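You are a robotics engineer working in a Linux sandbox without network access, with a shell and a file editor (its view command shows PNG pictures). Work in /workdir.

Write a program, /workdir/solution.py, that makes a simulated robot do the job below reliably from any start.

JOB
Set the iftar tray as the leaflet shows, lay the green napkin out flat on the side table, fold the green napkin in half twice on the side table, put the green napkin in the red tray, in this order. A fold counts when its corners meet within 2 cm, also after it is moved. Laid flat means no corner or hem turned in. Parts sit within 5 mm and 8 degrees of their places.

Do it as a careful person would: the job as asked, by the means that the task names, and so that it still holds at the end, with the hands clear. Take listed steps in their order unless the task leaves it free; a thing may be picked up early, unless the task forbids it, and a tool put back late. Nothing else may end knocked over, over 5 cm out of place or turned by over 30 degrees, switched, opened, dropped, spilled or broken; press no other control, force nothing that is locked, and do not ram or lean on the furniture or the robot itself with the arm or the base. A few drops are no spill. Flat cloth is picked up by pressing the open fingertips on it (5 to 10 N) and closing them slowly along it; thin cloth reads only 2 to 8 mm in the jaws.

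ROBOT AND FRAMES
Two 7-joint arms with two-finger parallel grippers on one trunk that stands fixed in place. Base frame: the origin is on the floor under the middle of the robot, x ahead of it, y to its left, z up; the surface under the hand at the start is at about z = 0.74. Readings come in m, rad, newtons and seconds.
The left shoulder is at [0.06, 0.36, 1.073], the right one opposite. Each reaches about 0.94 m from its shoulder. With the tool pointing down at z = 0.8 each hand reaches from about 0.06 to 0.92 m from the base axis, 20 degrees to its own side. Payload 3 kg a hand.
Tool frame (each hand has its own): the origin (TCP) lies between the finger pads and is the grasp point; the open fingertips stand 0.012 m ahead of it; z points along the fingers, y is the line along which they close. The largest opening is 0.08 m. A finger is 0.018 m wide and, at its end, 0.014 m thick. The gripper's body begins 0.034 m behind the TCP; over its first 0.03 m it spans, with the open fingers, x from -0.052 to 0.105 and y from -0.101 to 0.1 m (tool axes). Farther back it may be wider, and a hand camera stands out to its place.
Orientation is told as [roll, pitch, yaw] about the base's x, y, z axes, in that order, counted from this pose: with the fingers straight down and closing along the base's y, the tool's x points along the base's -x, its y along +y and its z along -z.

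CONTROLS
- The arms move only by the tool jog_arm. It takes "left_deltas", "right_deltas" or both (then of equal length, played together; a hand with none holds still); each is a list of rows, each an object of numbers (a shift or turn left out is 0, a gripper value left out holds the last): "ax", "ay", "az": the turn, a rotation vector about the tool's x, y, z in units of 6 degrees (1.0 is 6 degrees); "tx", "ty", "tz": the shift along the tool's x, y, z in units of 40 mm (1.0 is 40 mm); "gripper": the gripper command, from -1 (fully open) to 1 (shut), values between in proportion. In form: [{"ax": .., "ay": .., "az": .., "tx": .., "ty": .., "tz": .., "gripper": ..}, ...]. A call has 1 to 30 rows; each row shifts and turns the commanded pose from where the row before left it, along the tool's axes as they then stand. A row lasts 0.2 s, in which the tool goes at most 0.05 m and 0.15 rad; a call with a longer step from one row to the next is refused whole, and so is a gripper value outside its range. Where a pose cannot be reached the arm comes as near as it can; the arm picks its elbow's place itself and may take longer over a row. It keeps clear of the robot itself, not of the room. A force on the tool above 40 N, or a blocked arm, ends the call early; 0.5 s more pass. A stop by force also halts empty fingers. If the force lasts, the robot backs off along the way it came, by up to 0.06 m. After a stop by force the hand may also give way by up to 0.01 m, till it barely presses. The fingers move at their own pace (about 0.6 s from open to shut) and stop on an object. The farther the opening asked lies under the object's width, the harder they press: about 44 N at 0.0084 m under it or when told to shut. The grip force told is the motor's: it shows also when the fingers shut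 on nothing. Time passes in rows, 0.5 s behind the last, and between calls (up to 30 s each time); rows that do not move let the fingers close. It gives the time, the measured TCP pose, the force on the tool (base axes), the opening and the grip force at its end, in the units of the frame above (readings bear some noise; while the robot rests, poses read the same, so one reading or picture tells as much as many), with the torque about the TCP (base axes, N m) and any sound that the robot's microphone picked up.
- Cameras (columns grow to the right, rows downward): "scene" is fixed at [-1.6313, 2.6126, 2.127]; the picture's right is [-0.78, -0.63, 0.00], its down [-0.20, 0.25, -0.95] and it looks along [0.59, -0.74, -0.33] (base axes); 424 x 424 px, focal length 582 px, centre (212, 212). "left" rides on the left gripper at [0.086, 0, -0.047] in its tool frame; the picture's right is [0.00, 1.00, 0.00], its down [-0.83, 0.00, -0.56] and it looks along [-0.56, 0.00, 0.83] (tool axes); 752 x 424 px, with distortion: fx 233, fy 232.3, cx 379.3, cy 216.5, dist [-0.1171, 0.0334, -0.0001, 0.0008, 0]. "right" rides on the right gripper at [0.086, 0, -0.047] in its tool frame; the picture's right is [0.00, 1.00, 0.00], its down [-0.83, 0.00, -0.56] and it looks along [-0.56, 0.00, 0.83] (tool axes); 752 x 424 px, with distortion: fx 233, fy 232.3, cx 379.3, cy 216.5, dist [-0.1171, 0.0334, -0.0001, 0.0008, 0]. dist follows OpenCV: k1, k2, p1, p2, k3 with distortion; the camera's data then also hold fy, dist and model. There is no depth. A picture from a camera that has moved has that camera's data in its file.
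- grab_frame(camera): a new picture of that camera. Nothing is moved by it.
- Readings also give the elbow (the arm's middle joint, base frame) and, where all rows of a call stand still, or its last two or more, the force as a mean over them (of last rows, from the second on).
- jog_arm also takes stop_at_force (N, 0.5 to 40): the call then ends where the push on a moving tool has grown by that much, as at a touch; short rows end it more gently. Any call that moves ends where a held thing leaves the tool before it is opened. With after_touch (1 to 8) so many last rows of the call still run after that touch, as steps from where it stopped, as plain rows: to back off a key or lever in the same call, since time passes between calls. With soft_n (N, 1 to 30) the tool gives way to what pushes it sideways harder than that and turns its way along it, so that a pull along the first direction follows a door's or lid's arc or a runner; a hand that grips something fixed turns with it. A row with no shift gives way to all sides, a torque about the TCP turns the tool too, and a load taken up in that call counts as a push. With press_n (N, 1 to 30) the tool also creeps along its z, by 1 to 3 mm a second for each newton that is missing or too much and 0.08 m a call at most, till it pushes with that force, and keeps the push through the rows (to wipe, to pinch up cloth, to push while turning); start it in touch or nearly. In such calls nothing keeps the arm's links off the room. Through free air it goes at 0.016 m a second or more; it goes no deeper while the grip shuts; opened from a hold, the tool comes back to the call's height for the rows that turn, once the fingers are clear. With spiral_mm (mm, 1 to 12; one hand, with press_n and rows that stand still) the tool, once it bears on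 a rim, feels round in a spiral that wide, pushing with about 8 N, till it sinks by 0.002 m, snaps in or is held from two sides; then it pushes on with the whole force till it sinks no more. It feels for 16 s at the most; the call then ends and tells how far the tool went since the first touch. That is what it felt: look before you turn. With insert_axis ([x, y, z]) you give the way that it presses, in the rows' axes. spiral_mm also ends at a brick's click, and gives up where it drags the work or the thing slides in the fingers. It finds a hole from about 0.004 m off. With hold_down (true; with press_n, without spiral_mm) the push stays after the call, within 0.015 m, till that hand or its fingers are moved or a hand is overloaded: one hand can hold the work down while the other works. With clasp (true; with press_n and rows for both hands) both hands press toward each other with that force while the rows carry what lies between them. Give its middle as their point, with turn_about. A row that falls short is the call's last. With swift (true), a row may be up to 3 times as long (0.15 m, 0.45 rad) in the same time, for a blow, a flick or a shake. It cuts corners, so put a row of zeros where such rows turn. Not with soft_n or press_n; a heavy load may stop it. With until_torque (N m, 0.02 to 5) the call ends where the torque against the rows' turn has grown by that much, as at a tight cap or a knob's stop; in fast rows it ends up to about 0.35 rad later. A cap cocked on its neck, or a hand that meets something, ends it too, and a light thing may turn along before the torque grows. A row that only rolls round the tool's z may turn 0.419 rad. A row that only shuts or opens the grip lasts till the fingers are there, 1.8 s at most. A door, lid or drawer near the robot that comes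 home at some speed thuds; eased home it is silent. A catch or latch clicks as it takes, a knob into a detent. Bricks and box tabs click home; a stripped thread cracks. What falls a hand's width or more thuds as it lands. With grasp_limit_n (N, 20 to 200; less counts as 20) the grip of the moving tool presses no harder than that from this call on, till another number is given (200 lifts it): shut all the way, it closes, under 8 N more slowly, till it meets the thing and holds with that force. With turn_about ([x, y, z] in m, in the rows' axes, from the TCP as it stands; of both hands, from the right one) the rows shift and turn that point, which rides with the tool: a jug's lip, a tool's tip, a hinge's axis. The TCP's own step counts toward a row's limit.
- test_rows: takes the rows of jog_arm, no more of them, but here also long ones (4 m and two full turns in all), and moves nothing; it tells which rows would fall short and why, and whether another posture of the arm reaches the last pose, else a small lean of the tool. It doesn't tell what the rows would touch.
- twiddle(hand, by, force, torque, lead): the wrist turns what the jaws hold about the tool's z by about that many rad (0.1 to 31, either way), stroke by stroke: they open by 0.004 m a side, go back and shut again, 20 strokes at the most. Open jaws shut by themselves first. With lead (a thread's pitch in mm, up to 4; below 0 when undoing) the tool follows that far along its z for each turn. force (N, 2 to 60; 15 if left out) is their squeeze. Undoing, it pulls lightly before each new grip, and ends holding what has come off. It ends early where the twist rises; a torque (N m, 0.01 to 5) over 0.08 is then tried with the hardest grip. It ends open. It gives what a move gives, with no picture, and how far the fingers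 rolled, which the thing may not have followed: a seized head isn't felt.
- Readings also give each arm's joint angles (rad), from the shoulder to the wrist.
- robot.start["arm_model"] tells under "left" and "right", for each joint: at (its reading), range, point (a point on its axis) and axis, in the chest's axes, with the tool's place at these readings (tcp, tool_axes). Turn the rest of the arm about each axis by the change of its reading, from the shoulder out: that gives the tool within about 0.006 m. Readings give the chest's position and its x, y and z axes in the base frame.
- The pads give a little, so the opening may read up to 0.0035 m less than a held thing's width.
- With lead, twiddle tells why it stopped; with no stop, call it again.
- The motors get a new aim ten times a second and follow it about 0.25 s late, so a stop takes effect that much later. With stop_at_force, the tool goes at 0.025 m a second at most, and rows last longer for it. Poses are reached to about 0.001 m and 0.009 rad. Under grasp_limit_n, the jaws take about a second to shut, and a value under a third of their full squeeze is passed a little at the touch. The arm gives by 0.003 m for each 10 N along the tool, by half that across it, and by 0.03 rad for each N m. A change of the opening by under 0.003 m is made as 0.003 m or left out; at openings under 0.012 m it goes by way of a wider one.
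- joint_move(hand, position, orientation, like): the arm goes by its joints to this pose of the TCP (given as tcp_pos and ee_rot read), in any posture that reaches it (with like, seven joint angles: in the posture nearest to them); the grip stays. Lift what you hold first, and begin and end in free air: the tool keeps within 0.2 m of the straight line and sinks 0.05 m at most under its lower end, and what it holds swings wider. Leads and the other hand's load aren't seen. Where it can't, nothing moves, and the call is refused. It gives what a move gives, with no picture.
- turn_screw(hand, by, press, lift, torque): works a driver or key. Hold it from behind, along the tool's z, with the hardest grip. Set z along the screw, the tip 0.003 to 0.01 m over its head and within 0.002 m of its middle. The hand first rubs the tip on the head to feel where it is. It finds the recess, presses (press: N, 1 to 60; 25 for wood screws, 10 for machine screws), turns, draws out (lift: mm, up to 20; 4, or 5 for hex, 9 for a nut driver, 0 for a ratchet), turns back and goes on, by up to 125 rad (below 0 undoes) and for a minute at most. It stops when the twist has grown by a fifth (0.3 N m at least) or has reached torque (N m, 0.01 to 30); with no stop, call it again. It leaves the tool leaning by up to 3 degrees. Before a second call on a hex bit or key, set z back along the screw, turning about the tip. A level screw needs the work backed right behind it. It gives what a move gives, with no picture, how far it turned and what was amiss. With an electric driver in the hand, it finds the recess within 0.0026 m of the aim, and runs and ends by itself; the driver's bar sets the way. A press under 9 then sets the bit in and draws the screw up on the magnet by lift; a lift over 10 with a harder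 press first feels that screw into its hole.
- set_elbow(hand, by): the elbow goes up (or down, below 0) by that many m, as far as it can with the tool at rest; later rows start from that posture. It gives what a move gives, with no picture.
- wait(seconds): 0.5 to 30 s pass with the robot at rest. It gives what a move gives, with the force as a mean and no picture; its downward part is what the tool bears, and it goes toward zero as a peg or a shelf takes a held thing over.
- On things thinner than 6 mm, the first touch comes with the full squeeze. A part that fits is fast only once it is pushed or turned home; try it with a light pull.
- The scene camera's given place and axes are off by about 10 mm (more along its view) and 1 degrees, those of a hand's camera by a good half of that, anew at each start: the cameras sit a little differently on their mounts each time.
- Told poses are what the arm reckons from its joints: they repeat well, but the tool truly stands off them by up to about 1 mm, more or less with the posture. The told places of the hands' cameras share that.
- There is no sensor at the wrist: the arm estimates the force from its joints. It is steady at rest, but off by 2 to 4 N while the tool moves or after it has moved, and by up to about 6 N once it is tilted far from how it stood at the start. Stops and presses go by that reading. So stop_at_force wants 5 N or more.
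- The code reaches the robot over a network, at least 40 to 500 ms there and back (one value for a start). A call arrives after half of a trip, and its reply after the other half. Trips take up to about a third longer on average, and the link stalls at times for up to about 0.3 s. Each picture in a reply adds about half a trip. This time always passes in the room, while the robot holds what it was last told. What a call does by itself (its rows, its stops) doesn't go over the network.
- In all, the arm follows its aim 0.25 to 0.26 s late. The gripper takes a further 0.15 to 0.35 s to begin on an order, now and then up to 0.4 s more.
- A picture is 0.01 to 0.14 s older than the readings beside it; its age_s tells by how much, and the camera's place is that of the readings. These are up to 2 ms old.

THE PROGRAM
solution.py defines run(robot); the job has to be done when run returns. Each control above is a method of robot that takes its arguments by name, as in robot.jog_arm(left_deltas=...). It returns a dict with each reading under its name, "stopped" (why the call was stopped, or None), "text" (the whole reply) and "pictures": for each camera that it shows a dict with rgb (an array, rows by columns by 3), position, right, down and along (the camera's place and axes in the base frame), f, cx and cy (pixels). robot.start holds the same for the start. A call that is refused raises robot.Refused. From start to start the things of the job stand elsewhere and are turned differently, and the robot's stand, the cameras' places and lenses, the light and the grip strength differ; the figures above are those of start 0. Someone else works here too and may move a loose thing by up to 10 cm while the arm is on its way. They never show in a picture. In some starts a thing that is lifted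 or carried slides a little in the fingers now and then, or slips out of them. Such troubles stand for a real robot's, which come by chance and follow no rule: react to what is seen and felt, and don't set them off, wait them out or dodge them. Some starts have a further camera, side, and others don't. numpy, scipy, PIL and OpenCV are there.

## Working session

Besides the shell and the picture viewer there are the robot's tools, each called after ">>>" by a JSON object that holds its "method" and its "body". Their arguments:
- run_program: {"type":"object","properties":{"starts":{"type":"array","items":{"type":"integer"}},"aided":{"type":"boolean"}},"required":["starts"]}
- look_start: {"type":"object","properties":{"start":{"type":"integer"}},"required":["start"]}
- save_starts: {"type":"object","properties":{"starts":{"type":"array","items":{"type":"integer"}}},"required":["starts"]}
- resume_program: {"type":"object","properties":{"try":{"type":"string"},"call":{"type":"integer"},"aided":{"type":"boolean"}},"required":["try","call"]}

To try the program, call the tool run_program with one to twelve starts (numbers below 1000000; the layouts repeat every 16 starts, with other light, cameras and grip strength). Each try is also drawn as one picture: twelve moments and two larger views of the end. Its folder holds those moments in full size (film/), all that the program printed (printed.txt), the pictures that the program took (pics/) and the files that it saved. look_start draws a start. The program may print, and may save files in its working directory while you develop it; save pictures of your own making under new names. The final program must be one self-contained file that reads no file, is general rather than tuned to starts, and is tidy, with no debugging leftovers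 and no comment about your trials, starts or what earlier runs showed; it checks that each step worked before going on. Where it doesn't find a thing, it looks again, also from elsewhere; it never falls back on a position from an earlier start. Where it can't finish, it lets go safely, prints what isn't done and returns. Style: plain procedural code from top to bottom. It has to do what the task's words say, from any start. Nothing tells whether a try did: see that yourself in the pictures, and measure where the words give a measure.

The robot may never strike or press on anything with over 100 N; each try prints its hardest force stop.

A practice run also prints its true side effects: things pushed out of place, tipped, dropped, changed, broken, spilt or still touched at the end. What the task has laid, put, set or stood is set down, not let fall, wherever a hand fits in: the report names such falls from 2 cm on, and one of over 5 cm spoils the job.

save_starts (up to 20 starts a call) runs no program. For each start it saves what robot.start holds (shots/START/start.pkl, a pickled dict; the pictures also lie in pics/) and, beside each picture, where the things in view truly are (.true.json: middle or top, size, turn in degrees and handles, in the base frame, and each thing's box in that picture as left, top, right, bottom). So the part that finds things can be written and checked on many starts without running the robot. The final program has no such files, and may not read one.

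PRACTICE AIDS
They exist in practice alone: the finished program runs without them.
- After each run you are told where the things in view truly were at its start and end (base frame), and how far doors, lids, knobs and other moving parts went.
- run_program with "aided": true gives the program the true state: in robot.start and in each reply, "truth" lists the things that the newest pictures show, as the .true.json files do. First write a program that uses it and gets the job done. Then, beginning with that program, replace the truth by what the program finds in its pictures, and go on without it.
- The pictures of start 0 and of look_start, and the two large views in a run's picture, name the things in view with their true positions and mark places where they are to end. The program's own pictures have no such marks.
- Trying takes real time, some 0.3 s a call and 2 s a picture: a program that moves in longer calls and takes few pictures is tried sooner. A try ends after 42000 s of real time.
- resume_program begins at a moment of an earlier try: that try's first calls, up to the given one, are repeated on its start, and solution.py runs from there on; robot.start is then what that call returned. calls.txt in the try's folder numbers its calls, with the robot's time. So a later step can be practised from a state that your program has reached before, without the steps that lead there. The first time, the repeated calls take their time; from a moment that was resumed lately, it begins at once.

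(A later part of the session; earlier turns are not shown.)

```bash
cd /workdir; cat src/f_setting.py
```

```text
# ---------------------------------------------------------------- setting the tray with the right hand

LEAFLET_ORDER = ("coaster", "glass", "cover", "bowl", "date", "date", "date")
STANDS_ON = {"glass": "coaster", "cover": "glass", "date": "bowl"}
DATE_PLACES = (0.0, 0.02, -0.02)      # side by side in the bowl, toward the glass
DATE_IN_HAND = np.array([0.0, 0.0, 0.0085])
YAWS = range(0, 360, 15)
# Circles that make up each part: how far along its axis, and their radius.
PROFILE = {"coaster": ((0, 0.03), (-0.016, 0.027)),
           "glass": np.linspace((0, 0.029), (-0.088, 0.024), 9),
           "cover": ((-0.009, 0.025), (0, 0.031), (0.005, 0.018), (0.024, 0.007)),
           "bowl": ((0, 0.042), (0, 0.039), (-0.004, 0.038), (-0.008, 0.0365), (-0.025, 0.034)),
           "date": ((-0.017, 0.004), (-0.009, 0.008), (0, 0.009), (0.009, 0.008), (0.017, 0.004))}
# For each way of gripping: the opening to come with, and the least and the most that the jaws read on the part.
JAWS = {"coaster": (0.08, 0.05, 0.064), "glass": (0.08, 0.054, 0.062), "cover": (0.044, 0.009, 0.02), "bowl": (0.026, 0.0012, 0.008),
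        "date": (0.05, 0.029, 0.038), "date across": (0.031, 0.012, 0.026), "date askew": (0.046, 0.012, 0.038),
        "glass across": (0.076, 0.045, 0.062)}


def points_of(part):
    ring = circle(72) @ crosswise(part["axis"], np.array([0.6, 0.5, 0.62]))
    return np.vstack([part["centre"] + along * part["axis"] + radius * ring for along, radius in PROFILE[part["kind"]]])


def note_parts(*more):
    S["obstacles"]["parts"] = np.vstack([np.zeros((0, 3))] + [points_of(part) for part in (*S["loose"], *S["set"], *more)])


def look_closer(part, views=()):
    """The part as two close views show it near the pose it was last known in, or None if it is not there."""
    views, middle = list(views), middle_of(part)
    for more in (50, -20, 100):
        if len(views) < 2:
            views += filter(None, [look_at("right", middle, bearing("right", middle) + more, 30, 0.2)])
    require(views, f"there is no room to look at the {part['kind']}")
    if part["kind"] == "date" and surface_z(middle) != TRAY_Z:
        part = best_of(views, "date", *resting_poses("date", middle[:2]))
    part = measured(views, part)
    return part if is_there(part) and part["match"] > 0.19 else None


def survey(spots, kinds):
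    """Look down on these spots (x, y and the way to look) for the board and for the parts of these kinds that are not yet set."""
    views = list(filter(None, [look_at("right", at(spot, BOARD_Z), spot[2], 30, 0.28) for spot in spots]))
    require(views, "there is no room to look for the parts")
    board = None if "board" in S else find_board(views)
    if board is not None:
        S["board"] = board
        S["obstacles"]["board"] = raised(placed(board, plan_grid(-BOARD_HALF, BOARD_HALF + 0.001, 0.005).reshape(-1, 2)), BOARD_Z - 0.003)
    S["loose"] = [part for part in S["loose"] if part["kind"] not in kinds]
    for kind in kinds:
        missing = LEAFLET_ORDER[len(S["set"]):].count(kind)
        if missing:
            found = find_parts(views, kind, S["loose"] + S["set"], 3 if kind == "glass" else missing)
            sure = (look_closer(part) if kind == "glass" and part["match"] < 0.32 else part for part in found)
            S["loose"] += itertools.islice(filter(None, sure), missing)
            note_parts()


def loose_parts(kind):
    """The parts of this kind that lie about, looked for where the last one was lost and then from ever new places."""
    if "lost at" in S:
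        xy = S.pop("lost at")
        survey([np.r_[xy, bearing("right", xy) + more] for more in (-20, 40, 100)], [kind])
    for spots in (((-0.15, -0.24, 80), (0.02, -0.34, 80), (0.17, -0.3, 80)),
                  ((0.12, -0.12, 70), (0.0, 0.0, 60), (-0.1, -0.16, 60)),
                  ((-0.1, -0.38, 20), (0.05, -0.22, 0), (0.2, -0.42, 10))):
        if all(part["kind"] != kind for part in S["loose"]):
            survey(np.array(spots) + at(S["tray"], 0), ("cover", "bowl", "coaster", "date", "glass"))
    found = [part for part in S["loose"] if part["kind"] == kind]
    require(found, f"no {kind} is to be seen")
    return found


def tipped(axis, slope):
    """The least turn that gives this axis that slope in degrees."""
    return turn(np.cross(axis, UP), slope - np.degrees(np.arcsin(np.clip(axis[2], -1, 1))))


def grips_of(part, how, pitch=0.0):
    """Poses in which the hand may grip the part in this way, each with how much less it is liked."""
    centre, axis = part["centre"], part["axis"]
    along = heading(axis)
    if how == "glass across":
        return [((middle_of(part) + slide * axis + 0.005 * UP, attitude(along + more, lean, roll)), abs(lean) + abs(roll) + 1000 * abs(slide))
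                for more, lean, roll, slide in itertools.product((0, 180), (0, -15, 15), (0, -15, 15), (0, -0.015, 0.015, -0.028, 0.028))]
    if how in ("date across", "date askew"):
        turns = [(attitude(along + more, lean), abs(wrap(more, 180)) + 2 * abs(lean)) for more in YAWS for lean in (0, -24, 24, -38, 38)
                 if how == "date askew" or abs(wrap(more, 180)) <= 30]
        return [((centre - rise * axes[:, 2] + slide * axes[:, 0], axes), askew / 3 + 3000 * (abs(slide) + rise))
                for axes, askew in turns for rise in (0.0075, 0.01) for slide in (0, -0.005, 0.005)]
    if how == "date":
        leans = [(pitch + facets * DATE_FACET + off, 2 * abs(off)) for facets in (-1, 0, 1) for off in (0, -8, 8)]
        turns = [(attitude(along + more, lean), abs(lean) + dislike) for more in (90, -90) for lean, dislike in leans if abs(lean) < 46]
        return [((centre - axes @ DATE_IN_HAND, axes), dislike) for axes, dislike in turns if tilt_of(part) < 12]
    if on_its_side(part):
        return [((centre - 0.016 * axis, attitude(along, lean)), 55 - lean) for lean in (55, 48)]
    level = tipped(axis, 90).T
    if how == "bowl":
        walls = [(level @ attitude(yaw), side, lean) for yaw in YAWS for side in (1, -1) for lean in (16, 6)]
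        return [((centre + side * 0.04 * axes[:, 1], turn(axes[:, 0], side * lean) @ axes), 32 - 2 * lean) for axes, side, lean in walls]
    rise = {"coaster": 0.0, "glass": -0.012, "cover": 0.022}[how]
    return [((centre + (rise + shallow) * axis, level @ attitude(yaw, lean)), abs(lean) + 3000 * shallow)
            for yaw in YAWS for lean in (0, -14, 14) for shallow in (0.0, 0.004)]


def ease(goal, opening):
    """How much room hand and arm have in this pose, and how little the wrist is twisted. Below 0 there is no room."""
    wrist, twist, bend = wrist_of("right", *goal)
    tips = goal[0] + np.vstack([box_corners(*box.T) for box in hand_boxes(opening)[:2]]) @ goal[1].T
    room = min(clearance(*goal, opening, ("held",)) - S["margin"], tips[:, 2].min() - TABLE_Z - 0.001,
               reach_margin("right", *goal) + 0.03, np.linalg.norm(wrist[:2]) - FOLDED_ARM, 0.001 * (bend + 22))
    return room if room < 0 else 0.05 + min(room, 0.012) + 0.1 * min(reach_margin("right", *goal), 0.03) - 0.012 * (twist / 120) ** 2


def backed(goal, distance):
    return goal[0] - distance * goal[1][:, 2], goal[1]


def lifted(goal, height):
    return goal[0] + height * UP, goal[1]


def ranked(grips, opening):
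    """The poses among the grips that leave room, the easiest first."""
    eased = [(ease(goal, opening), dislike, goal) for goal, dislike in grips]
    return [goal for room, _, goal in sorted(eased, key=lambda e: 0.0004 * e[1] - e[0]) if room > 0]


def with_room_at_seat(part, grips):
    """Those of the grips round an upright part with which it can also be put on its seat, liked the more the easier that is."""
    kind = part["kind"]
    there = grips_of(dict(part, centre=seat_of(kind), axis=UP), kind)
    rooms = np.reshape([ease(goal, JAWS[kind][0]) for goal, _ in there], (len(YAWS), -1)).max(0)
    return [(goal, dislike - 2500 * room) for (goal, dislike), room in zip(grips, itertools.cycle(rooms)) if room > 0]


def come_near(goals, near, opening):
    """Take the hand to the pose near the first of the goals that the arm reaches, and give that goal, or None."""
    for goal in goals[:10]:
        path = route("right", near(goal), 0.0, opening)
        if feasible({"right": path + [goal]}):
            follow({"right": path}, step=0.035 if S["held"] else 0.045, opening=None if S["held"] else opening)
            return goal
    return None


def most_like(goals, goal):
    require(goals, "the hand finds no room")
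    return min(goals, key=lambda g: np.linalg.norm(g[0] - goal[0]) + 0.1 * np.linalg.norm(g[1] - goal[1]))


def in_hand():
    """The held part in the base frame, after a check that the jaws still read its width."""
    held, (place, axes) = S["held"], pose("right")
    require(JAWS[held["how"]][1] < gap("right") < JAWS[held["how"]][2], f"the {held['kind']} is not in the fingers")
    return dict(held, centre=place + axes @ held["centre"], axis=axes @ held["axis"])


def note_held(part):
    place, axes = pose("right")
    S["held"] = dict(part, centre=(part["centre"] - place) @ axes, axis=part["axis"] @ axes)


def take(part, how, pitch=0.0):
    """Look at the part once more from just above it, grip it and lift it. Tells whether there was room for this grip."""
    kind, opening = part["kind"], JAWS[how][0]
    note_parts()
    grips = grips_of(part, how, pitch)
    goals = ranked(grips if kind == "date" or on_its_side(part) else with_room_at_seat(part, grips), opening)
    note_parts(part)
    straighten("right")
    goal = come_near(goals, lambda g: backed(g, 0.065 if kind == "glass" else 0.05), opening)
    if goal is None:
        return False
    view = look("right")
    require(is_there(measured([view], part)), f"the {kind} is no longer where it was seen")
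    part = measured([view, view], part, part["views"])
    note_parts()
    goal = most_like([grip for grip, _ in grips_of(part, how, pitch) if ease(grip, opening) > -0.004], goal)
    follow({"right": [backed(goal, 0.04), goal]}, step=0.003 if kind == "date" else 0.005, stop_at_force=8)
    set_fingers("right", 0.0, grasp_limit_n=20 if kind == "date" else 25)
    closing = pose("right")[1][:, 1] * (how != "bowl")
    note_held(dict(part, how=how, origin=goal, centre=part["centre"] - closing * ((part["centre"] - pose("right")[0]) @ closing)))
    in_hand()
    move("right", *lifted(goal, 0.035), step=0.015)
    return True


def ways_to_put(centre, slope):
    """Poses of the hand that bring the held part's own point to centre, its axis at that slope."""
    level = pose("right")[1] if S["held"]["kind"] == "date" else tipped(in_hand()["axis"], slope) @ pose("right")[1]
    return [(centre - axes @ S["held"]["centre"], axes) for axes in (turn(UP, yaw) @ level for yaw in YAWS)]


def set_down(goal, leeway=0.012):
    """Lower the held part to goal or till it touches, let it go and draw the hand back."""
    move("right", *lifted(goal, 0.022), step=0.015)
    kind = in_hand()["kind"]
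    jog(rows_along({"right": [lifted(goal, height) for height in (0.004, 0.002, 0.001, 0.0)]}, 0.004), stop_at_force=7)
    in_hand()
    require(pose("right")[0][2] < goal[0][2] + leeway, f"the {kind} met something on its way down")
    set_fingers("right", min(gap("right") + (0.006 if kind == "date" else 0.016), MAX_GAP))
    S["held"] = None
    move("right", *backed(pose("right"), 0.055), step=0.015)


def look_after(part):
    """The part as it is seen, from where the hand stands and from above, near the pose in which it was let go."""
    note_parts(part)
    S["lost at"] = middle_of(part)[:2]
    seen = look_closer(part, [look("right")])
    require(seen, f"the {part['kind']} is not where it was let go")
    return seen


def lay_ready(part, pitch):
    """Move a lying glass or a date, that cannot be gripped as its place needs, to a spot where it can."""
    kind = part["kind"]
    require(any(take(part, how) for how in JAWS if how.startswith(kind + " ")), f"the hand finds no room at the {kind}")
    if kind == "glass":
        middle, slope = at(placed(S["tray"], [0, -0.03]), TRAY_Z + GLASS_LYING), np.degrees(GLASS_SLOPE)
    else:
        spots = placed(S.get("board", S["tray"]), plan_grid([-0.1, -0.04], [0.101, 0.041], 0.02).reshape(-1, 2))
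        spot = max(spots, key=lambda xy: min(np.linalg.norm(S["obstacles"]["parts"][:, :2] - xy, axis=1).min(), 0.09)
                   - 0.5 * abs(np.linalg.norm(xy - SHOULDER["right"][:2]) - 0.42) + 0.2 * np.linalg.norm(xy - seat_of("cover")[:2]))
        middle, slope = at(spot, surface_z(spot) + HEIGHT[kind] + 0.001 + 0.008 * abs(in_hand()["axis"][2])), 0

    def laid(axes):
        axis = axes @ S["held"]["axis"]
        axis = tipped(axis, slope) @ axis
        return {"kind": kind, "axis": axis, "centre": middle + axis * (HEIGHT[kind] / 2 if kind == "glass" else 0)}

    goals = [(laid(axes)["centre"] - axes @ S["held"]["centre"], axes) for _, axes in ways_to_put(middle, slope)]
    after = [max(ease(grip, JAWS[kind][0]) - 0.0004 * dislike for grip, dislike in grips_of(laid(goal[1]), kind, pitch)) for goal in goals]
    opening = gap("right") + 0.016
    goal = come_near(ranked([(g, -2500 * room) for g, room in zip(goals, after) if room > 0], opening), lambda g: lifted(g, 0.035), opening)
    require(goal, f"the hand finds no room to lay the {kind} down")
    part = laid(goal[1])
    set_down(goal)
    S["loose"].append(look_after(part))


def seat_of(kind):
    """Where the next part of this kind belongs."""
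    ring = placed(S["tray"], BOWL_RING if kind in ("bowl", "date") else GLASS_RING)
    below = next((part["centre"][:2] for part in S["set"] if part["kind"] == STANDS_ON.get(kind)), ring)
    seat = at(below + np.clip((ring - below) / 2, -0.0008, 0.0008), SEAT_Z[kind])
    if kind != "date":
        return seat
    free = [seat + at(along * direction(S["tray"][2]), 0) for along in DATE_PLACES]
    for date in S["set"][LEAFLET_ORDER.index(kind):]:
        del free[np.linalg.norm(free - date["centre"], axis=1).argmin()]
    return free[0]


def over_bowl(offset):
    """Poses, as low as the fingers get, that hold a date over its place: they do not fit between it and the bowl's wall."""
    goals, seat = [], seat_of("date")
    for (more, pitch), roll in itertools.product(((0, 0), (0, -8), (0, -16), (180, 24), (180, 30), (180, 36)), (0, -7, 7)):
        axes = attitude(S["tray"][2] + more, pitch, roll)
        poses = ((seat + height * UP - axes @ offset, axes) for height in np.arange(0.009, 0.024, 0.0005))
        goals += itertools.islice((p for p in poses if clearance(*p, 0.041, ("held",)) > 0.0015), 1)
    goals = [goal for goal in goals if min(ease(lifted(goal, height), 0.04) for height in (0.012, 0.02, 0.03)) > 0]
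    return sorted(goals, key=lambda goal: goal[0][2] + 0.1 * abs(goal[1][2, 1]) + 0.005 * (wrist_of("right", *goal)[1] / 110) ** 4)


def check_seat(view, kind):
    """Measure in this view what the part is to sit on. Tells whether that is still there."""
    if kind not in STANDS_ON:
        return kind == "bowl" or len(ring_pixels(view, seat_of(kind)[:2], 0.004)) > 20
    step = LEAFLET_ORDER.index(STANDS_ON[kind])
    below = refine([view], dict(S["set"][step], axis=UP), (0.002, 0.002, 0), 0)
    if below["match"] < 0.17:
        del S["set"][step:]
        return False
    if np.linalg.norm(below["centre"] - S["set"][step]["centre"]) > 0.0025:
        S["set"][step] = below
        note_parts()
    return True


def ways_to_seat(kind):
    if kind == "date":
        return over_bowl(S["held"]["centre"])
    return ranked([(goal, 0) for goal in ways_to_put(seat_of(kind), 90)], min(gap("right") + 0.016, MAX_GAP))


def bring_to_seat(kind):
    """Carry the held part over its seat, look at both once more, and set it down."""
    for _ in range(3):
        goal = come_near(ways_to_seat(kind), lambda g: lifted(g, 0.045), gap("right"))
        require(goal, f"the hand finds no room at the seat of the {kind}")
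        view = look("right")
        if kind != "date":
            note_held(refine([view], in_hand(), (0, 0, 0.002), 0))
        if check_seat(view, kind):
            set_down(most_like(ways_to_seat(kind), goal), 0.006 if kind == "glass" else 0.012)
            return
        require(kind == "coaster" and find_tray("right"), f"the seat of the {kind} is no longer where it was")
    raise RuntimeError("the tray does not keep still")


def roll_aside(date, way):
    """Roll the first date, that has not stayed in the bowl's middle, on to the place at that side with the shut fingertips."""
    middle, axes = seat_of("date"), over_bowl(DATE_IN_HAND)[0][1]
    corners = box_corners([-0.009, 0.009], [0], [TIP]) @ axes.T
    edge = corners[(corners @ way).argmax()]
    start, end = [(at(xy - behind * way - edge, SEAT_Z["date"] - 0.002 - corners[:, 2].min()), axes)
                  for xy, behind in ((date["centre"], 0.015), (middle + DATE_PLACES[1] * way, 0.0115))]
    note_parts(date)
    require(come_near([start], lambda g: backed(g, 0.05), 0.0), "the hand finds no room over the bowl")
    follow({"right": [start, end]}, step=0.002, stop_at_force=6)
    move("right", *backed(end, 0.055), step=0.015)
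    return look_after(dict(date, centre=middle + DATE_PLACES[1] * way))


def set_next_part():
    """Do what comes next for the leaflet's next part, and count it as set once it is seen in its place."""
    kind, pitch = LEAFLET_ORDER[len(S["set"])], 0.0
    if kind == "date":
        goals = over_bowl(DATE_IN_HAND)
        require(goals, "the hand finds no room over the bowl")
        pitch = wrap(np.degrees(np.arcsin(goals[0][1][2, 0])), DATE_FACET)
    part = max(loose_parts(kind), key=lambda p: reach_margin("right", p["centre"], attitude(45)) + 5 * p["centre"][2] - tries_near(p["centre"]))
    tries = tries_near(part["centre"])
    S["tried"].append(part["centre"][:2])
    S["lost at"], S["margin"] = middle_of(part)[:2], max(0.004 - 0.001 * tries, 0.001)
    S["loose"] = [other_part for other_part in S["loose"] if other_part is not part]
    part = tries and look_closer(part) or part
    if take(part, kind, pitch):
        bring_to_seat(kind)
        seat, row = seat_of(kind), at(direction(S["tray"][2]), 0)
        part = look_after({"kind": kind, "centre": seat, "axis": np.cross(UP, row) if kind == "date" else UP})
        off = at(part["centre"] - seat, 0)
        if len(S["set"]) == LEAFLET_ORDER.index("date") and abs(off @ row) > 0.004:
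            part = roll_aside(part, np.sign(off @ row) * row)
        if np.linalg.norm(off) < 0.003 and tilt_of(part) < 7 or kind == "date":
            S["set"].append(dict(part, centre=at(part["centre"], seat[2])))
        else:
            S["loose"].append(part)
    else:
        require(kind == "date" or on_its_side(part), f"the hand finds no room at the {kind}")
        lay_ready(part, pitch)
    del S["lost at"]
    note_parts()


def put_back():
    """After a step on the tray broke off: set a part that is still held back where it was, and rise."""
    attempt(move, "right", *lifted(pose("right"), 0.04), step=0.007)
    if S["held"] and gap("right") < 0.0012:
        S["lost at"] = pose("right")[0][:2]
    elif S["held"]:
        come_near([S["held"]["origin"]], lambda g: lifted(g, 0.035), gap("right"))
        jog(rows_along({"right": [(at(pose("right")[0], S["held"]["origin"][0][2]), pose("right")[1])]}, 0.005), stop_at_force=7)
        set_fingers("right", min(gap("right") + 0.016, MAX_GAP))
        attempt(move, "right", *backed(pose("right"), 0.055), step=0.015)
    S["held"] = None
    attempt(move, "right", *in_reach("right", at(pose("right")[0], max(pose("right")[0][2], 0.88)), pose("right")[1]))


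def set_tray():
    """Set the parts in the leaflet's order. Tells whether all of them were set."""
    for _ in range(24):
        if len(S["set"]) < len(LEAFLET_ORDER) and not attempt(set_next_part):
            put_back()
    return len(S["set"]) == len(LEAFLET_ORDER)


def look_round():
    """Find tray, leaflet and table, and measure how both cameras sit on the hands."""
    move("left", [0.45, pose("left")[0][1] + 0.2, 1.07])
    require(find_tray("right"), "the tray is not to be seen")
    require(locate_leaflet("right"), "the leaflet is not to be seen")
    park("right")
    views = calibrate("left", [])
    require(measure_table(), "the table's edges are not to be seen")
    park("left")
    calibrate("right", views)
```

```bash
cd /workdir; cat src/e_parts.py; cat exp/e28.py; cat exp/e24.py
```

```text
# ---------------------------------------------------------------- finding the parts

# A part is known by a point on its axis and that axis: the middle of the rim for the coaster, the bowl
# and the glass, the middle of the disc for the cover, the middle for a date.
RADIUS = {"coaster": 0.0297, "bowl": 0.0417, "glass": 0.029, "cover": 0.031, "date": 0.009}
HEIGHT = {"coaster": 0.016, "bowl": 0.025, "glass": 0.088, "cover": 0.009, "date": 0.0087}    # of that point
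SEAT_Z = {"coaster": 0.76, "glass": 0.836, "cover": 0.8385, "bowl": 0.769, "date": 0.757}    # of that point, once set
GLASS_FOOT_RADIUS = 0.024
GLASS_SLOPE = np.arctan2(RADIUS["glass"] - GLASS_FOOT_RADIUS, HEIGHT["glass"])
GLASS_LYING = 0.0265   # the height of its middle when it lies on its side
LYING = (0.004, 0.004, 0), (0.06, 0.06, 0)    # how far a fit may shift and lean it then
WALL = 0.003
KNOB_RADIUS = 0.005
KNOB_TOP = 0.024       # above the cover's disc
DATE_LENGTH = 0.036
DATE_FACET = 44.0      # degrees from one side that it rests on to the next
BOARD_Z = 0.75
BOARD_HALF = np.array([0.15, 0.085])


def line_maps(view):
    """For eight directions, how clearly an edge or a thin line runs that way through each pixel."""
    if "lines" not in view:
        rgb = view["rgb"].astype(np.float32)
        rows, columns = np.mgrid[-7:8, -7:8]
        energy = []
        for angle in np.arange(8) * np.pi / 8:
            along = columns * np.cos(angle) + rows * np.sin(angle)
            across = rows * np.cos(angle) - columns * np.sin(angle)
            bell = np.exp(-along ** 2 / 14 - across ** 2 / 2.2)
            kernels = [shape * bell - bell * (shape * bell).sum() / bell.sum() for shape in (across, across ** 2)]
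            energy.append(np.sqrt(sum(cv2.filter2D(channel, -1, kernel / np.linalg.norm(kernel)) ** 2 for kernel in kernels
                                      for channel in (rgb.mean(2), 0.4 * (rgb[..., 0] - rgb[..., 2])))))
        energy = np.array(energy)
        usual = energy.mean(0)
        scale = 1.5 * np.median(usual) + 0.7 * cv2.GaussianBlur(usual, (0, 0), 5) + 0.7 * energy.max(0) + 1.0
        view["lines"] = ((energy - usual) / scale * clear_pixels(view)).astype(np.float16)
    return view["lines"]


def crosswise(axis, hint):
    """Two unit vectors across each axis, the first also across hint."""
    first = np.cross(axis, hint)
    first /= np.linalg.norm(first, axis=-1, keepdims=True) + 1e-12
    return first, np.cross(axis, first)


def loop(centre, first, second, count):
    spokes = circle(count)[np.r_[:count, 0]]
    return centre[:, None] + spokes[:, :1] * first[:, None] + spokes[:, 1:] * second[:, None]


def outlines(kind, centre, axis, eye):
    """The curves by which a part shows from eye, for a stack of its possible poses."""
    if kind == "date":
        def stretch(v, factor):
            return v + axis * (v * axis).sum(1, keepdims=True) * (factor - 1)
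        factor = DATE_LENGTH / 2 / RADIUS[kind]
        sight = stretch(eye - centre, 1 / factor)
        first, second = crosswise(sight / np.linalg.norm(sight, axis=1, keepdims=True), axis)
        return [loop(centre, stretch(first, factor) * RADIUS[kind], stretch(second, factor) * RADIUS[kind], 24)]
    if kind == "board":
        along, across = BOARD_HALF[0] * axis, BOARD_HALF[1] * np.cross(UP, axis)
        corners = loop(centre, along + across, across - along, 4)
        return [np.linspace(corners[:, i], corners[:, i + 1], 25, axis=1) for i in range(4)]
    first, second = crosswise(axis, eye - centre)
    radius = RADIUS[kind] - (0.0012 if kind == "glass" else 0.0)
    curves = [loop(centre, first * radius, second * radius, 20 if kind == "glass" else 36)]
    if kind == "coaster":
        curves.append(loop(centre, first * (radius - WALL), second * (radius - WALL), 36))
    if kind == "cover":
        curves.append(loop(centre + KNOB_TOP * axis, first * KNOB_RADIUS, second * KNOB_RADIUS, 12))
    if kind == "glass":
        foot = centre - HEIGHT[kind] * axis
        curves.append(loop(foot, first * GLASS_FOOT_RADIUS, second * GLASS_FOOT_RADIUS, 14))
        curves += [np.linspace(foot + side * first * GLASS_FOOT_RADIUS, centre + side * first * radius, 11, axis=1) for side in (-1, 1)]
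    return curves


def outline_match(views, kind, centre, axis):
    """How well each pose's outlines lie on lines in the views, from about 0 to 1."""
    total, seen = np.zeros(len(centre)), np.zeros(len(centre))
    for view in views:
        curves = [project(view, curve) for curve in outlines(kind, centre, axis, camera_pose(view)[0])]
        middle = np.concatenate([(c[:, 1:] + c[:, :-1]) / 2 for c in curves], 1)
        way = np.concatenate([c[:, 1:] - c[:, :-1] for c in curves], 1)
        layer = np.round(np.arctan2(way[..., 1], way[..., 0]) * 8 / np.pi).astype(int) % 8
        maps = line_maps(view)
        middle = np.clip(middle, 0, np.array(maps.shape[:0:-1]) - 1.001)
        (column, row), (u, v) = np.moveaxis(middle.astype(int), -1, 0), np.moveaxis(middle % 1, -1, 0)
        total += ((maps[layer, row, column] * (1 - u) + maps[layer, row, column + 1] * u) * (1 - v)
                  + (maps[layer, row + 1, column] * (1 - u) + maps[layer, row + 1, column + 1] * u) * v).mean(1)
        seen += clear_pixels(view)[row, column].mean(1)
    return total / np.maximum(seen, max(0.8, 0.6 * len(views)))


def refine(views, part, shift=0.003, lean=0.1, axes=np.eye(3)):
    """The pose near the part's that matches the views best. How far it may shift and lean can be given along each of the axes."""
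    chance = np.random.default_rng(0)
    mean = np.r_[part["centre"], part["axis"]]
    scatter = np.kron(np.eye(2), axes) * np.r_[np.ones(3) * shift, np.ones(3) * lean]
    spread = scatter @ scatter.T
    for _ in range(9):
        tries = chance.multivariate_normal(mean, spread, 240)
        tries[:, 3:] /= np.linalg.norm(tries[:, 3:], axis=1, keepdims=True)
        match = outline_match(views, part["kind"], tries[:, :3], tries[:, 3:])
        best = tries[np.argsort(-match)[:20]]
        mean, spread = best.mean(0), 0.8 * np.cov(best.T) + 0.2 * spread
    return dict(part, centre=mean[:3], axis=unit(mean[3:]), match=float(match.max()), views=views)


def best_of(views, kind, centre, axis):
    axis = np.broadcast_to(axis, centre.shape)
    match = np.concatenate([outline_match(views, kind, centre[i:i + 2000], axis[i:i + 2000]) for i in range(0, len(centre), 2000)])
    return {"kind": kind, "centre": centre[match.argmax()], "axis": axis[match.argmax()], "match": float(match.max())}


def colour_of(part):
    """The median colour of the part's middle in its views."""
    points = part["centre"] + raised(np.multiply.outer((0.2, 0.42, 0.65), circle(12)) * RADIUS[part["kind"]], 0)
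    colours = np.vstack([sample(view["rgb"], project(view, points))[sample(clear_pixels(view), project(view, points)) > 0]
                         for view in part["views"]])
    return np.median(colours, 0) + 1.0 if len(colours) else np.ones(3)


def is_yellow(rgb):
    r, g, b = np.moveaxis(rgb.astype(np.float32), -1, 0)
    return (g - b > 0.4 * r) & (r > g) & (r > 50)


def is_there(part):
    """Whether the part's views show its outlines and its colour."""
    kind, colour = part["kind"], colour_of(part)
    if kind == "glass":
        return part["match"] > (0.15 if on_its_side(part) else 0.22)
    if kind == "date":
        return part["match"] > 0.22 and colour[0] > 1.3 * colour[1] and not is_yellow(colour)
    if kind == "cover":
        return part["match"] > 0.22 and bool(is_yellow(colour))
    printed_ring = surface_z(part["centre"]) == TRAY_Z and colour[0] > 1.16 * colour[1]
    return part["match"] > 0.26 and np.ptp(colour) < 0.33 * colour.max() and not printed_ring


def over_views(views, grid, z, measure):
    """The mean over the views of a measure of their plans at height z, leaving out the one that gives most."""
    layers = []
    for view in views:
        rgb, valid = plan_of(view, grid, z)
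        layers.append(np.where(valid, measure(rgb, cv2.erode(valid.astype(np.float32), np.ones((5, 5)))), np.nan))
    count = np.isfinite(layers).sum(0)
    layers = np.nan_to_num(layers)
    return np.where(count > 1, (layers.sum(0) - 0.8 * layers.max(0)) / (count - 0.8), layers.sum(0) * (1 if len(views) == 1 else 0.3))


def roundness(rgb, valid, radius, cell):
    """For each cell of a plan, how much of a circle round it is an edge."""
    grey = cv2.GaussianBlur(np.log(rgb + 25), (0, 0), 0.7)
    slope = np.gradient(grey, axis=0) + 1j * np.gradient(grey, axis=1)
    doubled = (slope ** 2).sum(2)
    doubled *= valid / (np.abs(doubled) + 0.002)
    reach = int(radius / cell) + 4
    offset = np.add.outer(np.arange(-reach, reach + 1), 1j * np.arange(-reach, reach + 1))
    kernel = np.exp(-((np.abs(offset) * cell - radius) / 0.003) ** 2 + 2j * np.angle(offset))
    kernel /= np.abs(kernel).sum()
    return cv2.filter2D(doubled.real.copy(), -1, kernel.real.copy()) + cv2.filter2D(doubled.imag.copy(), -1, kernel.imag.copy())


def likely_spots(views, kind, grid, free, count):
    """Free cells where a level part of this kind may be."""
    def measure(rgb, valid):
        if kind == "cover":
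            return cv2.GaussianBlur(is_yellow(rgb) * valid, (0, 0), 8)
        if kind == "date":
            light = cv2.GaussianBlur(np.log(rgb[..., 0] + rgb[..., 2] + 10), (0, 0), 1)
            dark = cv2.morphologyEx(light, cv2.MORPH_BLACKHAT, cv2.getStructuringElement(cv2.MORPH_ELLIPSE, (21, 21)))
            dark *= rgb[..., 0] > 1.3 * rgb[..., 1]
            return cv2.GaussianBlur(cv2.erode(dark, np.ones((4, 4))), (0, 0), 3)
        return roundness(rgb, valid, RADIUS[kind] - 0.001, 0.002)

    score = np.max([over_views(views, grid, z + HEIGHT[kind], measure) for z in (TABLE_Z + 0.001, BOARD_Z)], 0)
    return [grid[spot] for spot in peaks(score * free, count, 9)]


def off_leaflet(xy):
    across, back = np.moveaxis(within(S["leaflet"], xy), -1, 0)
    return (np.abs(across) > 0.21) | (back < 0)


def poses_round(spot, reach, height, axes):
    centres = raised(plan_grid(spot - reach, spot + reach + 0.001, 0.003).reshape(-1, 2), surface_z(spot) + height)
    return np.repeat(centres, len(axes), 0), np.tile(axes, (len(centres), 1))


def resting_poses(kind, spot):
    """Centres and axes of a part near spot that rests level, or leans on the board's edge."""
    if kind == "date":
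        return poses_round(spot, 0.006, HEIGHT[kind], raised(circle(24)[:12], 0))
    level = poses_round(spot, 0.006, HEIGHT[kind], UP[None])
    leaning = poses_round(spot, 0.006, BOARD_Z - 0.003 - surface_z(spot) + HEIGHT[kind], raised(0.3 * circle(8), 0.954))
    return level if kind == "glass" else map(np.vstack, zip(level, leaning))


def lying_glass_poses(spot):
    """Rim centres and axes of a glass that lies on its side with its middle near spot."""
    middles, axes = poses_round(spot, 0.036, GLASS_LYING, raised(circle(24) * np.cos(GLASS_SLOPE), np.sin(GLASS_SLOPE)))
    return middles + axes * HEIGHT["glass"] / 2, axes


def faint_lines(view):
    """How clearly a line without a change of colour runs through each pixel, as along the outline of a glass."""
    rgb = cv2.GaussianBlur(view["rgb"].astype(np.float32), (0, 0), 1.2)
    tint = 150 * (rgb[..., :2] - rgb[..., 1:]) / (cv2.GaussianBlur(rgb.max(2), (0, 0), 6)[..., None] + 10)
    plain = cv2.erode(clear_pixels(view), np.ones((7, 7))) * (cv2.morphologyEx(tint, cv2.MORPH_GRADIENT, np.ones((11, 11))).max(2) < 20)
    sheet = project(view, S["obstacles"]["leaflet"])
    cv2.fillConvexPoly(plain, cv2.convexHull(np.clip(sheet, -30, np.array(plain.shape[::-1]) + 30).astype(np.int32)), 0)
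    return np.maximum(line_maps(view).max(0).astype(np.float32) - 0.25, 0) * plain


def lying_glass_spots(views, grid, free):
    """Free cells round which the views show faint lines, each with a weight of at most 1."""
    z = TABLE_Z + GLASS_LYING
    total, seen = 0.0, 0.5
    for view in views:
        pixels = project(view, raised(grid, z))
        total = total + cv2.GaussianBlur(sample(faint_lines(view), pixels) * free, (0, 0), 10)
        seen = seen + cv2.GaussianBlur(sample(clear_pixels(view), pixels).astype(np.float32), (0, 0), 10)
    score = total / seen * free
    return [(grid[spot], score[spot] / score.max()) for spot in peaks(score, 4, 25)]


def surface_z(xy):
    for name, half, z in (("board", BOARD_HALF, BOARD_Z), ("tray", TRAY_HALF, TRAY_Z)):
        if name in S and (np.abs(within(S[name], xy[:2])) < half).all():
            return z
    return TABLE_Z


def find_parts(views, kind, others, count):
    """Up to count parts of a kind on the table, best match first, none of them in the place of others."""
    grid = plan_grid([S["table"][0] - 0.04, max(S["wall"], S["tray"][1] - 0.62)], [0.92, S["tray"][1] + 0.24], 0.002)
    free = off_leaflet(grid) & (grid[..., 0] > S["table"][0] + 0.005) & (grid[..., 1] > grid[0, 0, 1] + 0.04)
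    free &= np.abs((np.abs(within(S["tray"], grid)) - TRAY_HALF).max(2) + 0.003) > 0.01
    for other_part in others:
        free &= np.linalg.norm(grid - middle_of(other_part)[:2], axis=2) > RADIUS[other_part["kind"]] + 0.6 * RADIUS[kind]
    found = []
    for spot in likely_spots(views, kind, grid, free, 3 + 4 * count):
        found.append((refine(views, best_of(views, kind, *resting_poses(kind, spot)), 0.003, 0.03 if kind == "glass" else 0.1), 1.0))
    if kind == "glass" and all(part["match"] < 0.32 for part, _ in found):
        for spot, weight in lying_glass_spots(views, grid, free & (grid[..., 0] > S["table"][0] + 0.04)):
            found.append((refine(views, best_of(views, kind, *lying_glass_poses(spot)), *LYING), weight ** 0.5))
    kept = []
    for part, _ in sorted(found, key=lambda pair: -pair[0]["match"] * pair[1]):
        if is_there(part) and all(np.linalg.norm(part["centre"] - earlier["centre"]) > 0.015 for earlier in kept):
            kept.append(part)
    return kept[:count]


def find_board(views):
    """The frame of the wooden board, or None."""
    grid = plan_grid([S["table"][0], S["tray"][1] - 0.6], [0.9, S["tray"][1]], 0.002)

    def wooden(rgb, valid):
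        r, g, b = np.moveaxis(cv2.blur(rgb, (3, 3)), -1, 0)
        return (r > 1.1 * g) & (g - b > 0.13 * r) & ~is_yellow(rgb)

    wood = cv2.morphologyEx((over_views(views, grid, BOARD_Z, wooden) > 0.3).astype(np.uint8), cv2.MORPH_OPEN, np.ones((5, 5)))
    contour = max(cv2.findContours(wood, cv2.RETR_EXTERNAL, cv2.CHAIN_APPROX_NONE)[0], key=cv2.contourArea, default=None)
    if contour is None or cv2.contourArea(contour) < 5000:
        return None
    frame = rectangle_of({"outline": grid[contour[:, 0, 1], contour[:, 0, 0]]})[0]
    centres, axes = poses_round(frame[:2], 0.021, 0, raised(direction(frame[2] + np.arange(-8, 9)).T, 0))
    board = refine(views, best_of(views, "board", raised(centres[:, :2], BOARD_Z), axes), (0.0015, 0.0015, 0), (0.01, 0.01, 0))
    return np.r_[board["centre"][:2], heading(board["axis"])]


def middle_of(part):
    return part["centre"] - part["axis"] * (HEIGHT["glass"] / 2 if part["kind"] == "glass" else 0.0)


def tilt_of(part):
    """Degrees by which the part leans from the way it is to sit."""
    slope = np.degrees(np.arcsin(np.clip(part["axis"][2], -1, 1)))
    return abs(slope) if part["kind"] == "date" else 90 - slope


def on_its_side(part):
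    return part["kind"] == "glass" and tilt_of(part) > 45


def measured(views, part, earlier=()):
    """The part's pose in close views. One that rests level is fitted at the height of what it rests on."""
    kind, middle = part["kind"], middle_of(part)
    floors = [TRAY_Z, SEAT_Z[kind] - HEIGHT[kind]] if surface_z(middle) == TRAY_Z else [TABLE_Z, BOARD_Z]
    if on_its_side(part):
        axes = [at(way * unit(part["axis"][:2]) * np.cos(GLASS_SLOPE), np.sin(GLASS_SLOPE)) for way in (1, -1)]
        ends = [dict(part, centre=at(middle, surface_z(middle) + GLASS_LYING) + axis * HEIGHT[kind] / 2, axis=axis) for axis in axes]
        return max((refine([*earlier, *views], end, *LYING) for end in ends), key=lambda end: end["match"])
    part = refine([*earlier, *views], part, 0.004, 0.03 if kind == "glass" else 0.12)
    z = min(np.add(floors, HEIGHT[kind]), key=lambda height: abs(height - part["centre"][2]))
    if tilt_of(part) > (12 if kind == "date" else 7) or abs(z - part["centre"][2]) > (0.009 if kind == "date" else 0.005):
        return dict(part, centre=part["centre"] + max(TABLE_Z - points_of(part)[:, 2].min(), 0) * UP)
    level = dict(part, centre=at(part["centre"], z), axis=unit(at(part["axis"], 0)) if kind == "date" else UP)
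    return refine(views, level, (0.002, 0.002, 0), (0.05, 0.05, 0) if kind == "date" else 0)
G={}
def cs(): return np.array(tr('green napkin')[0]['own_corners'])
def mm(v): return (np.array(v)*1000).round().astype(int).tolist()
def one(tag):
    C=cs()[G['o']]; print('  F',tag,'L',mm(C[0]-C[1]),'R',mm(C[2]-C[3]),'wid',mm([np.linalg.norm(C[0]-C[2]),np.linalg.norm(C[1]-C[3])]),'mid',mm(C.mean(0)-(pose('left')[0]+pose('right')[0])/2),gap('left'),gap('right'))
def two(tag,R=np.eye(3)):
    C=cs()[G['o']]; print('  F',tag,mm((C-C[3])[:3]@R),'max',int(1000*np.linalg.norm(C[:,None]-C,axis=2).max()))
def still(t=.6): S['reading']=S['robot'].wait(seconds=t)
def fold_test(n):
    C=cs(); o=np.argsort(-C[:,1]); G['o']=np.r_[o[:2][np.argsort(-C[o[:2],0])],o[2:][np.argsort(-C[o[2:],0])]]
    middle,way,span=fold_line(n); end=best_end(0.31,span,ALIKE,HALF_LAY)
    D=C[G['o']]; print('  F shear',mm(((D[0]+D[2]-D[1]-D[3])/2)[:2]@-left_of(way)),'way',round(heading(way)),'move',mm(end+[.23,0]-middle))
    pinch(pair(middle,way,span,PINCH_Z,ALIKE))
    follow(by_hand([pair(middle,way,span,0.92,ALIKE,10)]),step=.023); one('lift')
    follow(by_hand(laying(end,span,ALIKE,HALF_LAY[:1])),step=.023); one('start')
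    follow(by_hand(laying(end,span,ALIKE,HALF_LAY)),step=.023); one('A')
    for v in ('BC' if START%2 else 'CB'):
        up=pair(end+[.1,0],TOWARD_ROBOT,span,.92,ALIKE,10)
        follow(by_hand([up]),step=.023); s=span+(.005 if v=='B' else 0)
        follow(by_hand(laying(end,s,ALIKE,HALF_LAY[:1])),step=.023); one('  hung')
        if v=='C':
            P={h:pose(h) for h in HANDS}
            jog(rows_along({h:[(P[h][0]+[0,0,z],P[h][1]) for z in(.04,0,.04,0,.04,0)] for h in HANDS},.045)); still(); one('  shaken')
        follow(by_hand(laying(end,s,ALIKE,HALF_LAY)),step=.023); one(v)
    middle,radius=(pose("left")[0]+pose("right")[0])/2,np.linalg.norm(pose("left")[0]-pose("right")[0])/2
    let_go("right",0.02,0.004*TOWARD_ROBOT); park("right"); one('let')
    path=[]
    for angle in range(10,181,10):
        rise=np.interp(angle,[0,30,80,140,180],[0,0.053,0.08,0.045,0])
        path.append((middle+at(np.sqrt(radius**2-rise**2)*direction(90-angle),rise),attitude(90-angle)))
    follow({"left":path},step=0.02); two('swung')
    p,a=pose('left'); move('left',p-[0,.006,0],step=.01); two('over')
    let_go("left",0.02,0.004*TOWARD_ROBOT); two('fold2')
    n=see_napkin(middle[:2]+[.07,-.07])
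    slide_over_edge(n); take_crease(); still(); two('hang')
    path,way=way_into_tray(pose("left")[0][:2]); R=turn(UP,heading(way)+90)
    follow({"left":path[:5]},step=0.02); two('brush',R)
    follow({"left":path[5:]},step=0.02); two('in',R)
    let_go("left",0.02,0.012*way); two('tray',R)
    see_napkin(placed(S['tray'],FREE_END))
def main(robot):
    spy('see_napkin',seen); spy_grasps(); spy_elbow()
    wrapf('shut_on_cloth',lambda r,h:corner_offsets('shut '+h))
    last_room(); S['obstacles'].pop('parts',None); S['tried']=[]; S['margin']=.004
    move("left", [0.45, pose("left")[0][1] + 0.2, 1.07])
    middle=flat_end()+[0.13,-0.05]
    for k in range(5):
        try:
            park('right'); n=see_napkin(middle); middle=flat_end()+[0.13,0]
            if lies_flat(n): print('FLAT',robot.n); keep('flat'); fold_test(n); break
            if k<4: spread(n)
        except (RuntimeError,robot.Refused) as e: print('broke',e); free_the_hands()
def main(robot):
    global spread,put_back,free_the_hands
    spy_tray(); spy_cloth(); s0=spread; p0=put_back; f0=free_the_hands; count={'s':0,'p':0,'f':0}
    def limit(k,n):
        count[k]+=1
        if count[k]>n: raise Enough
    def spread(*a): limit('s',5); s0(*a)
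    def put_back(): limit('p',5); p0()
    def free_the_hands(): limit('f',7); f0()
    real=S['robot']; truth=S['truth']
    class Keep(dict): pass
    _go()
    tray_truth()
def _go():
    done=set()
    if any(attempt(look_round) for _ in range(3)) and set_tray():
        done.add(SET); see_to_napkin(done)
        for hand in HANDS: attempt(park,hand)
    print('DONE',done)
```

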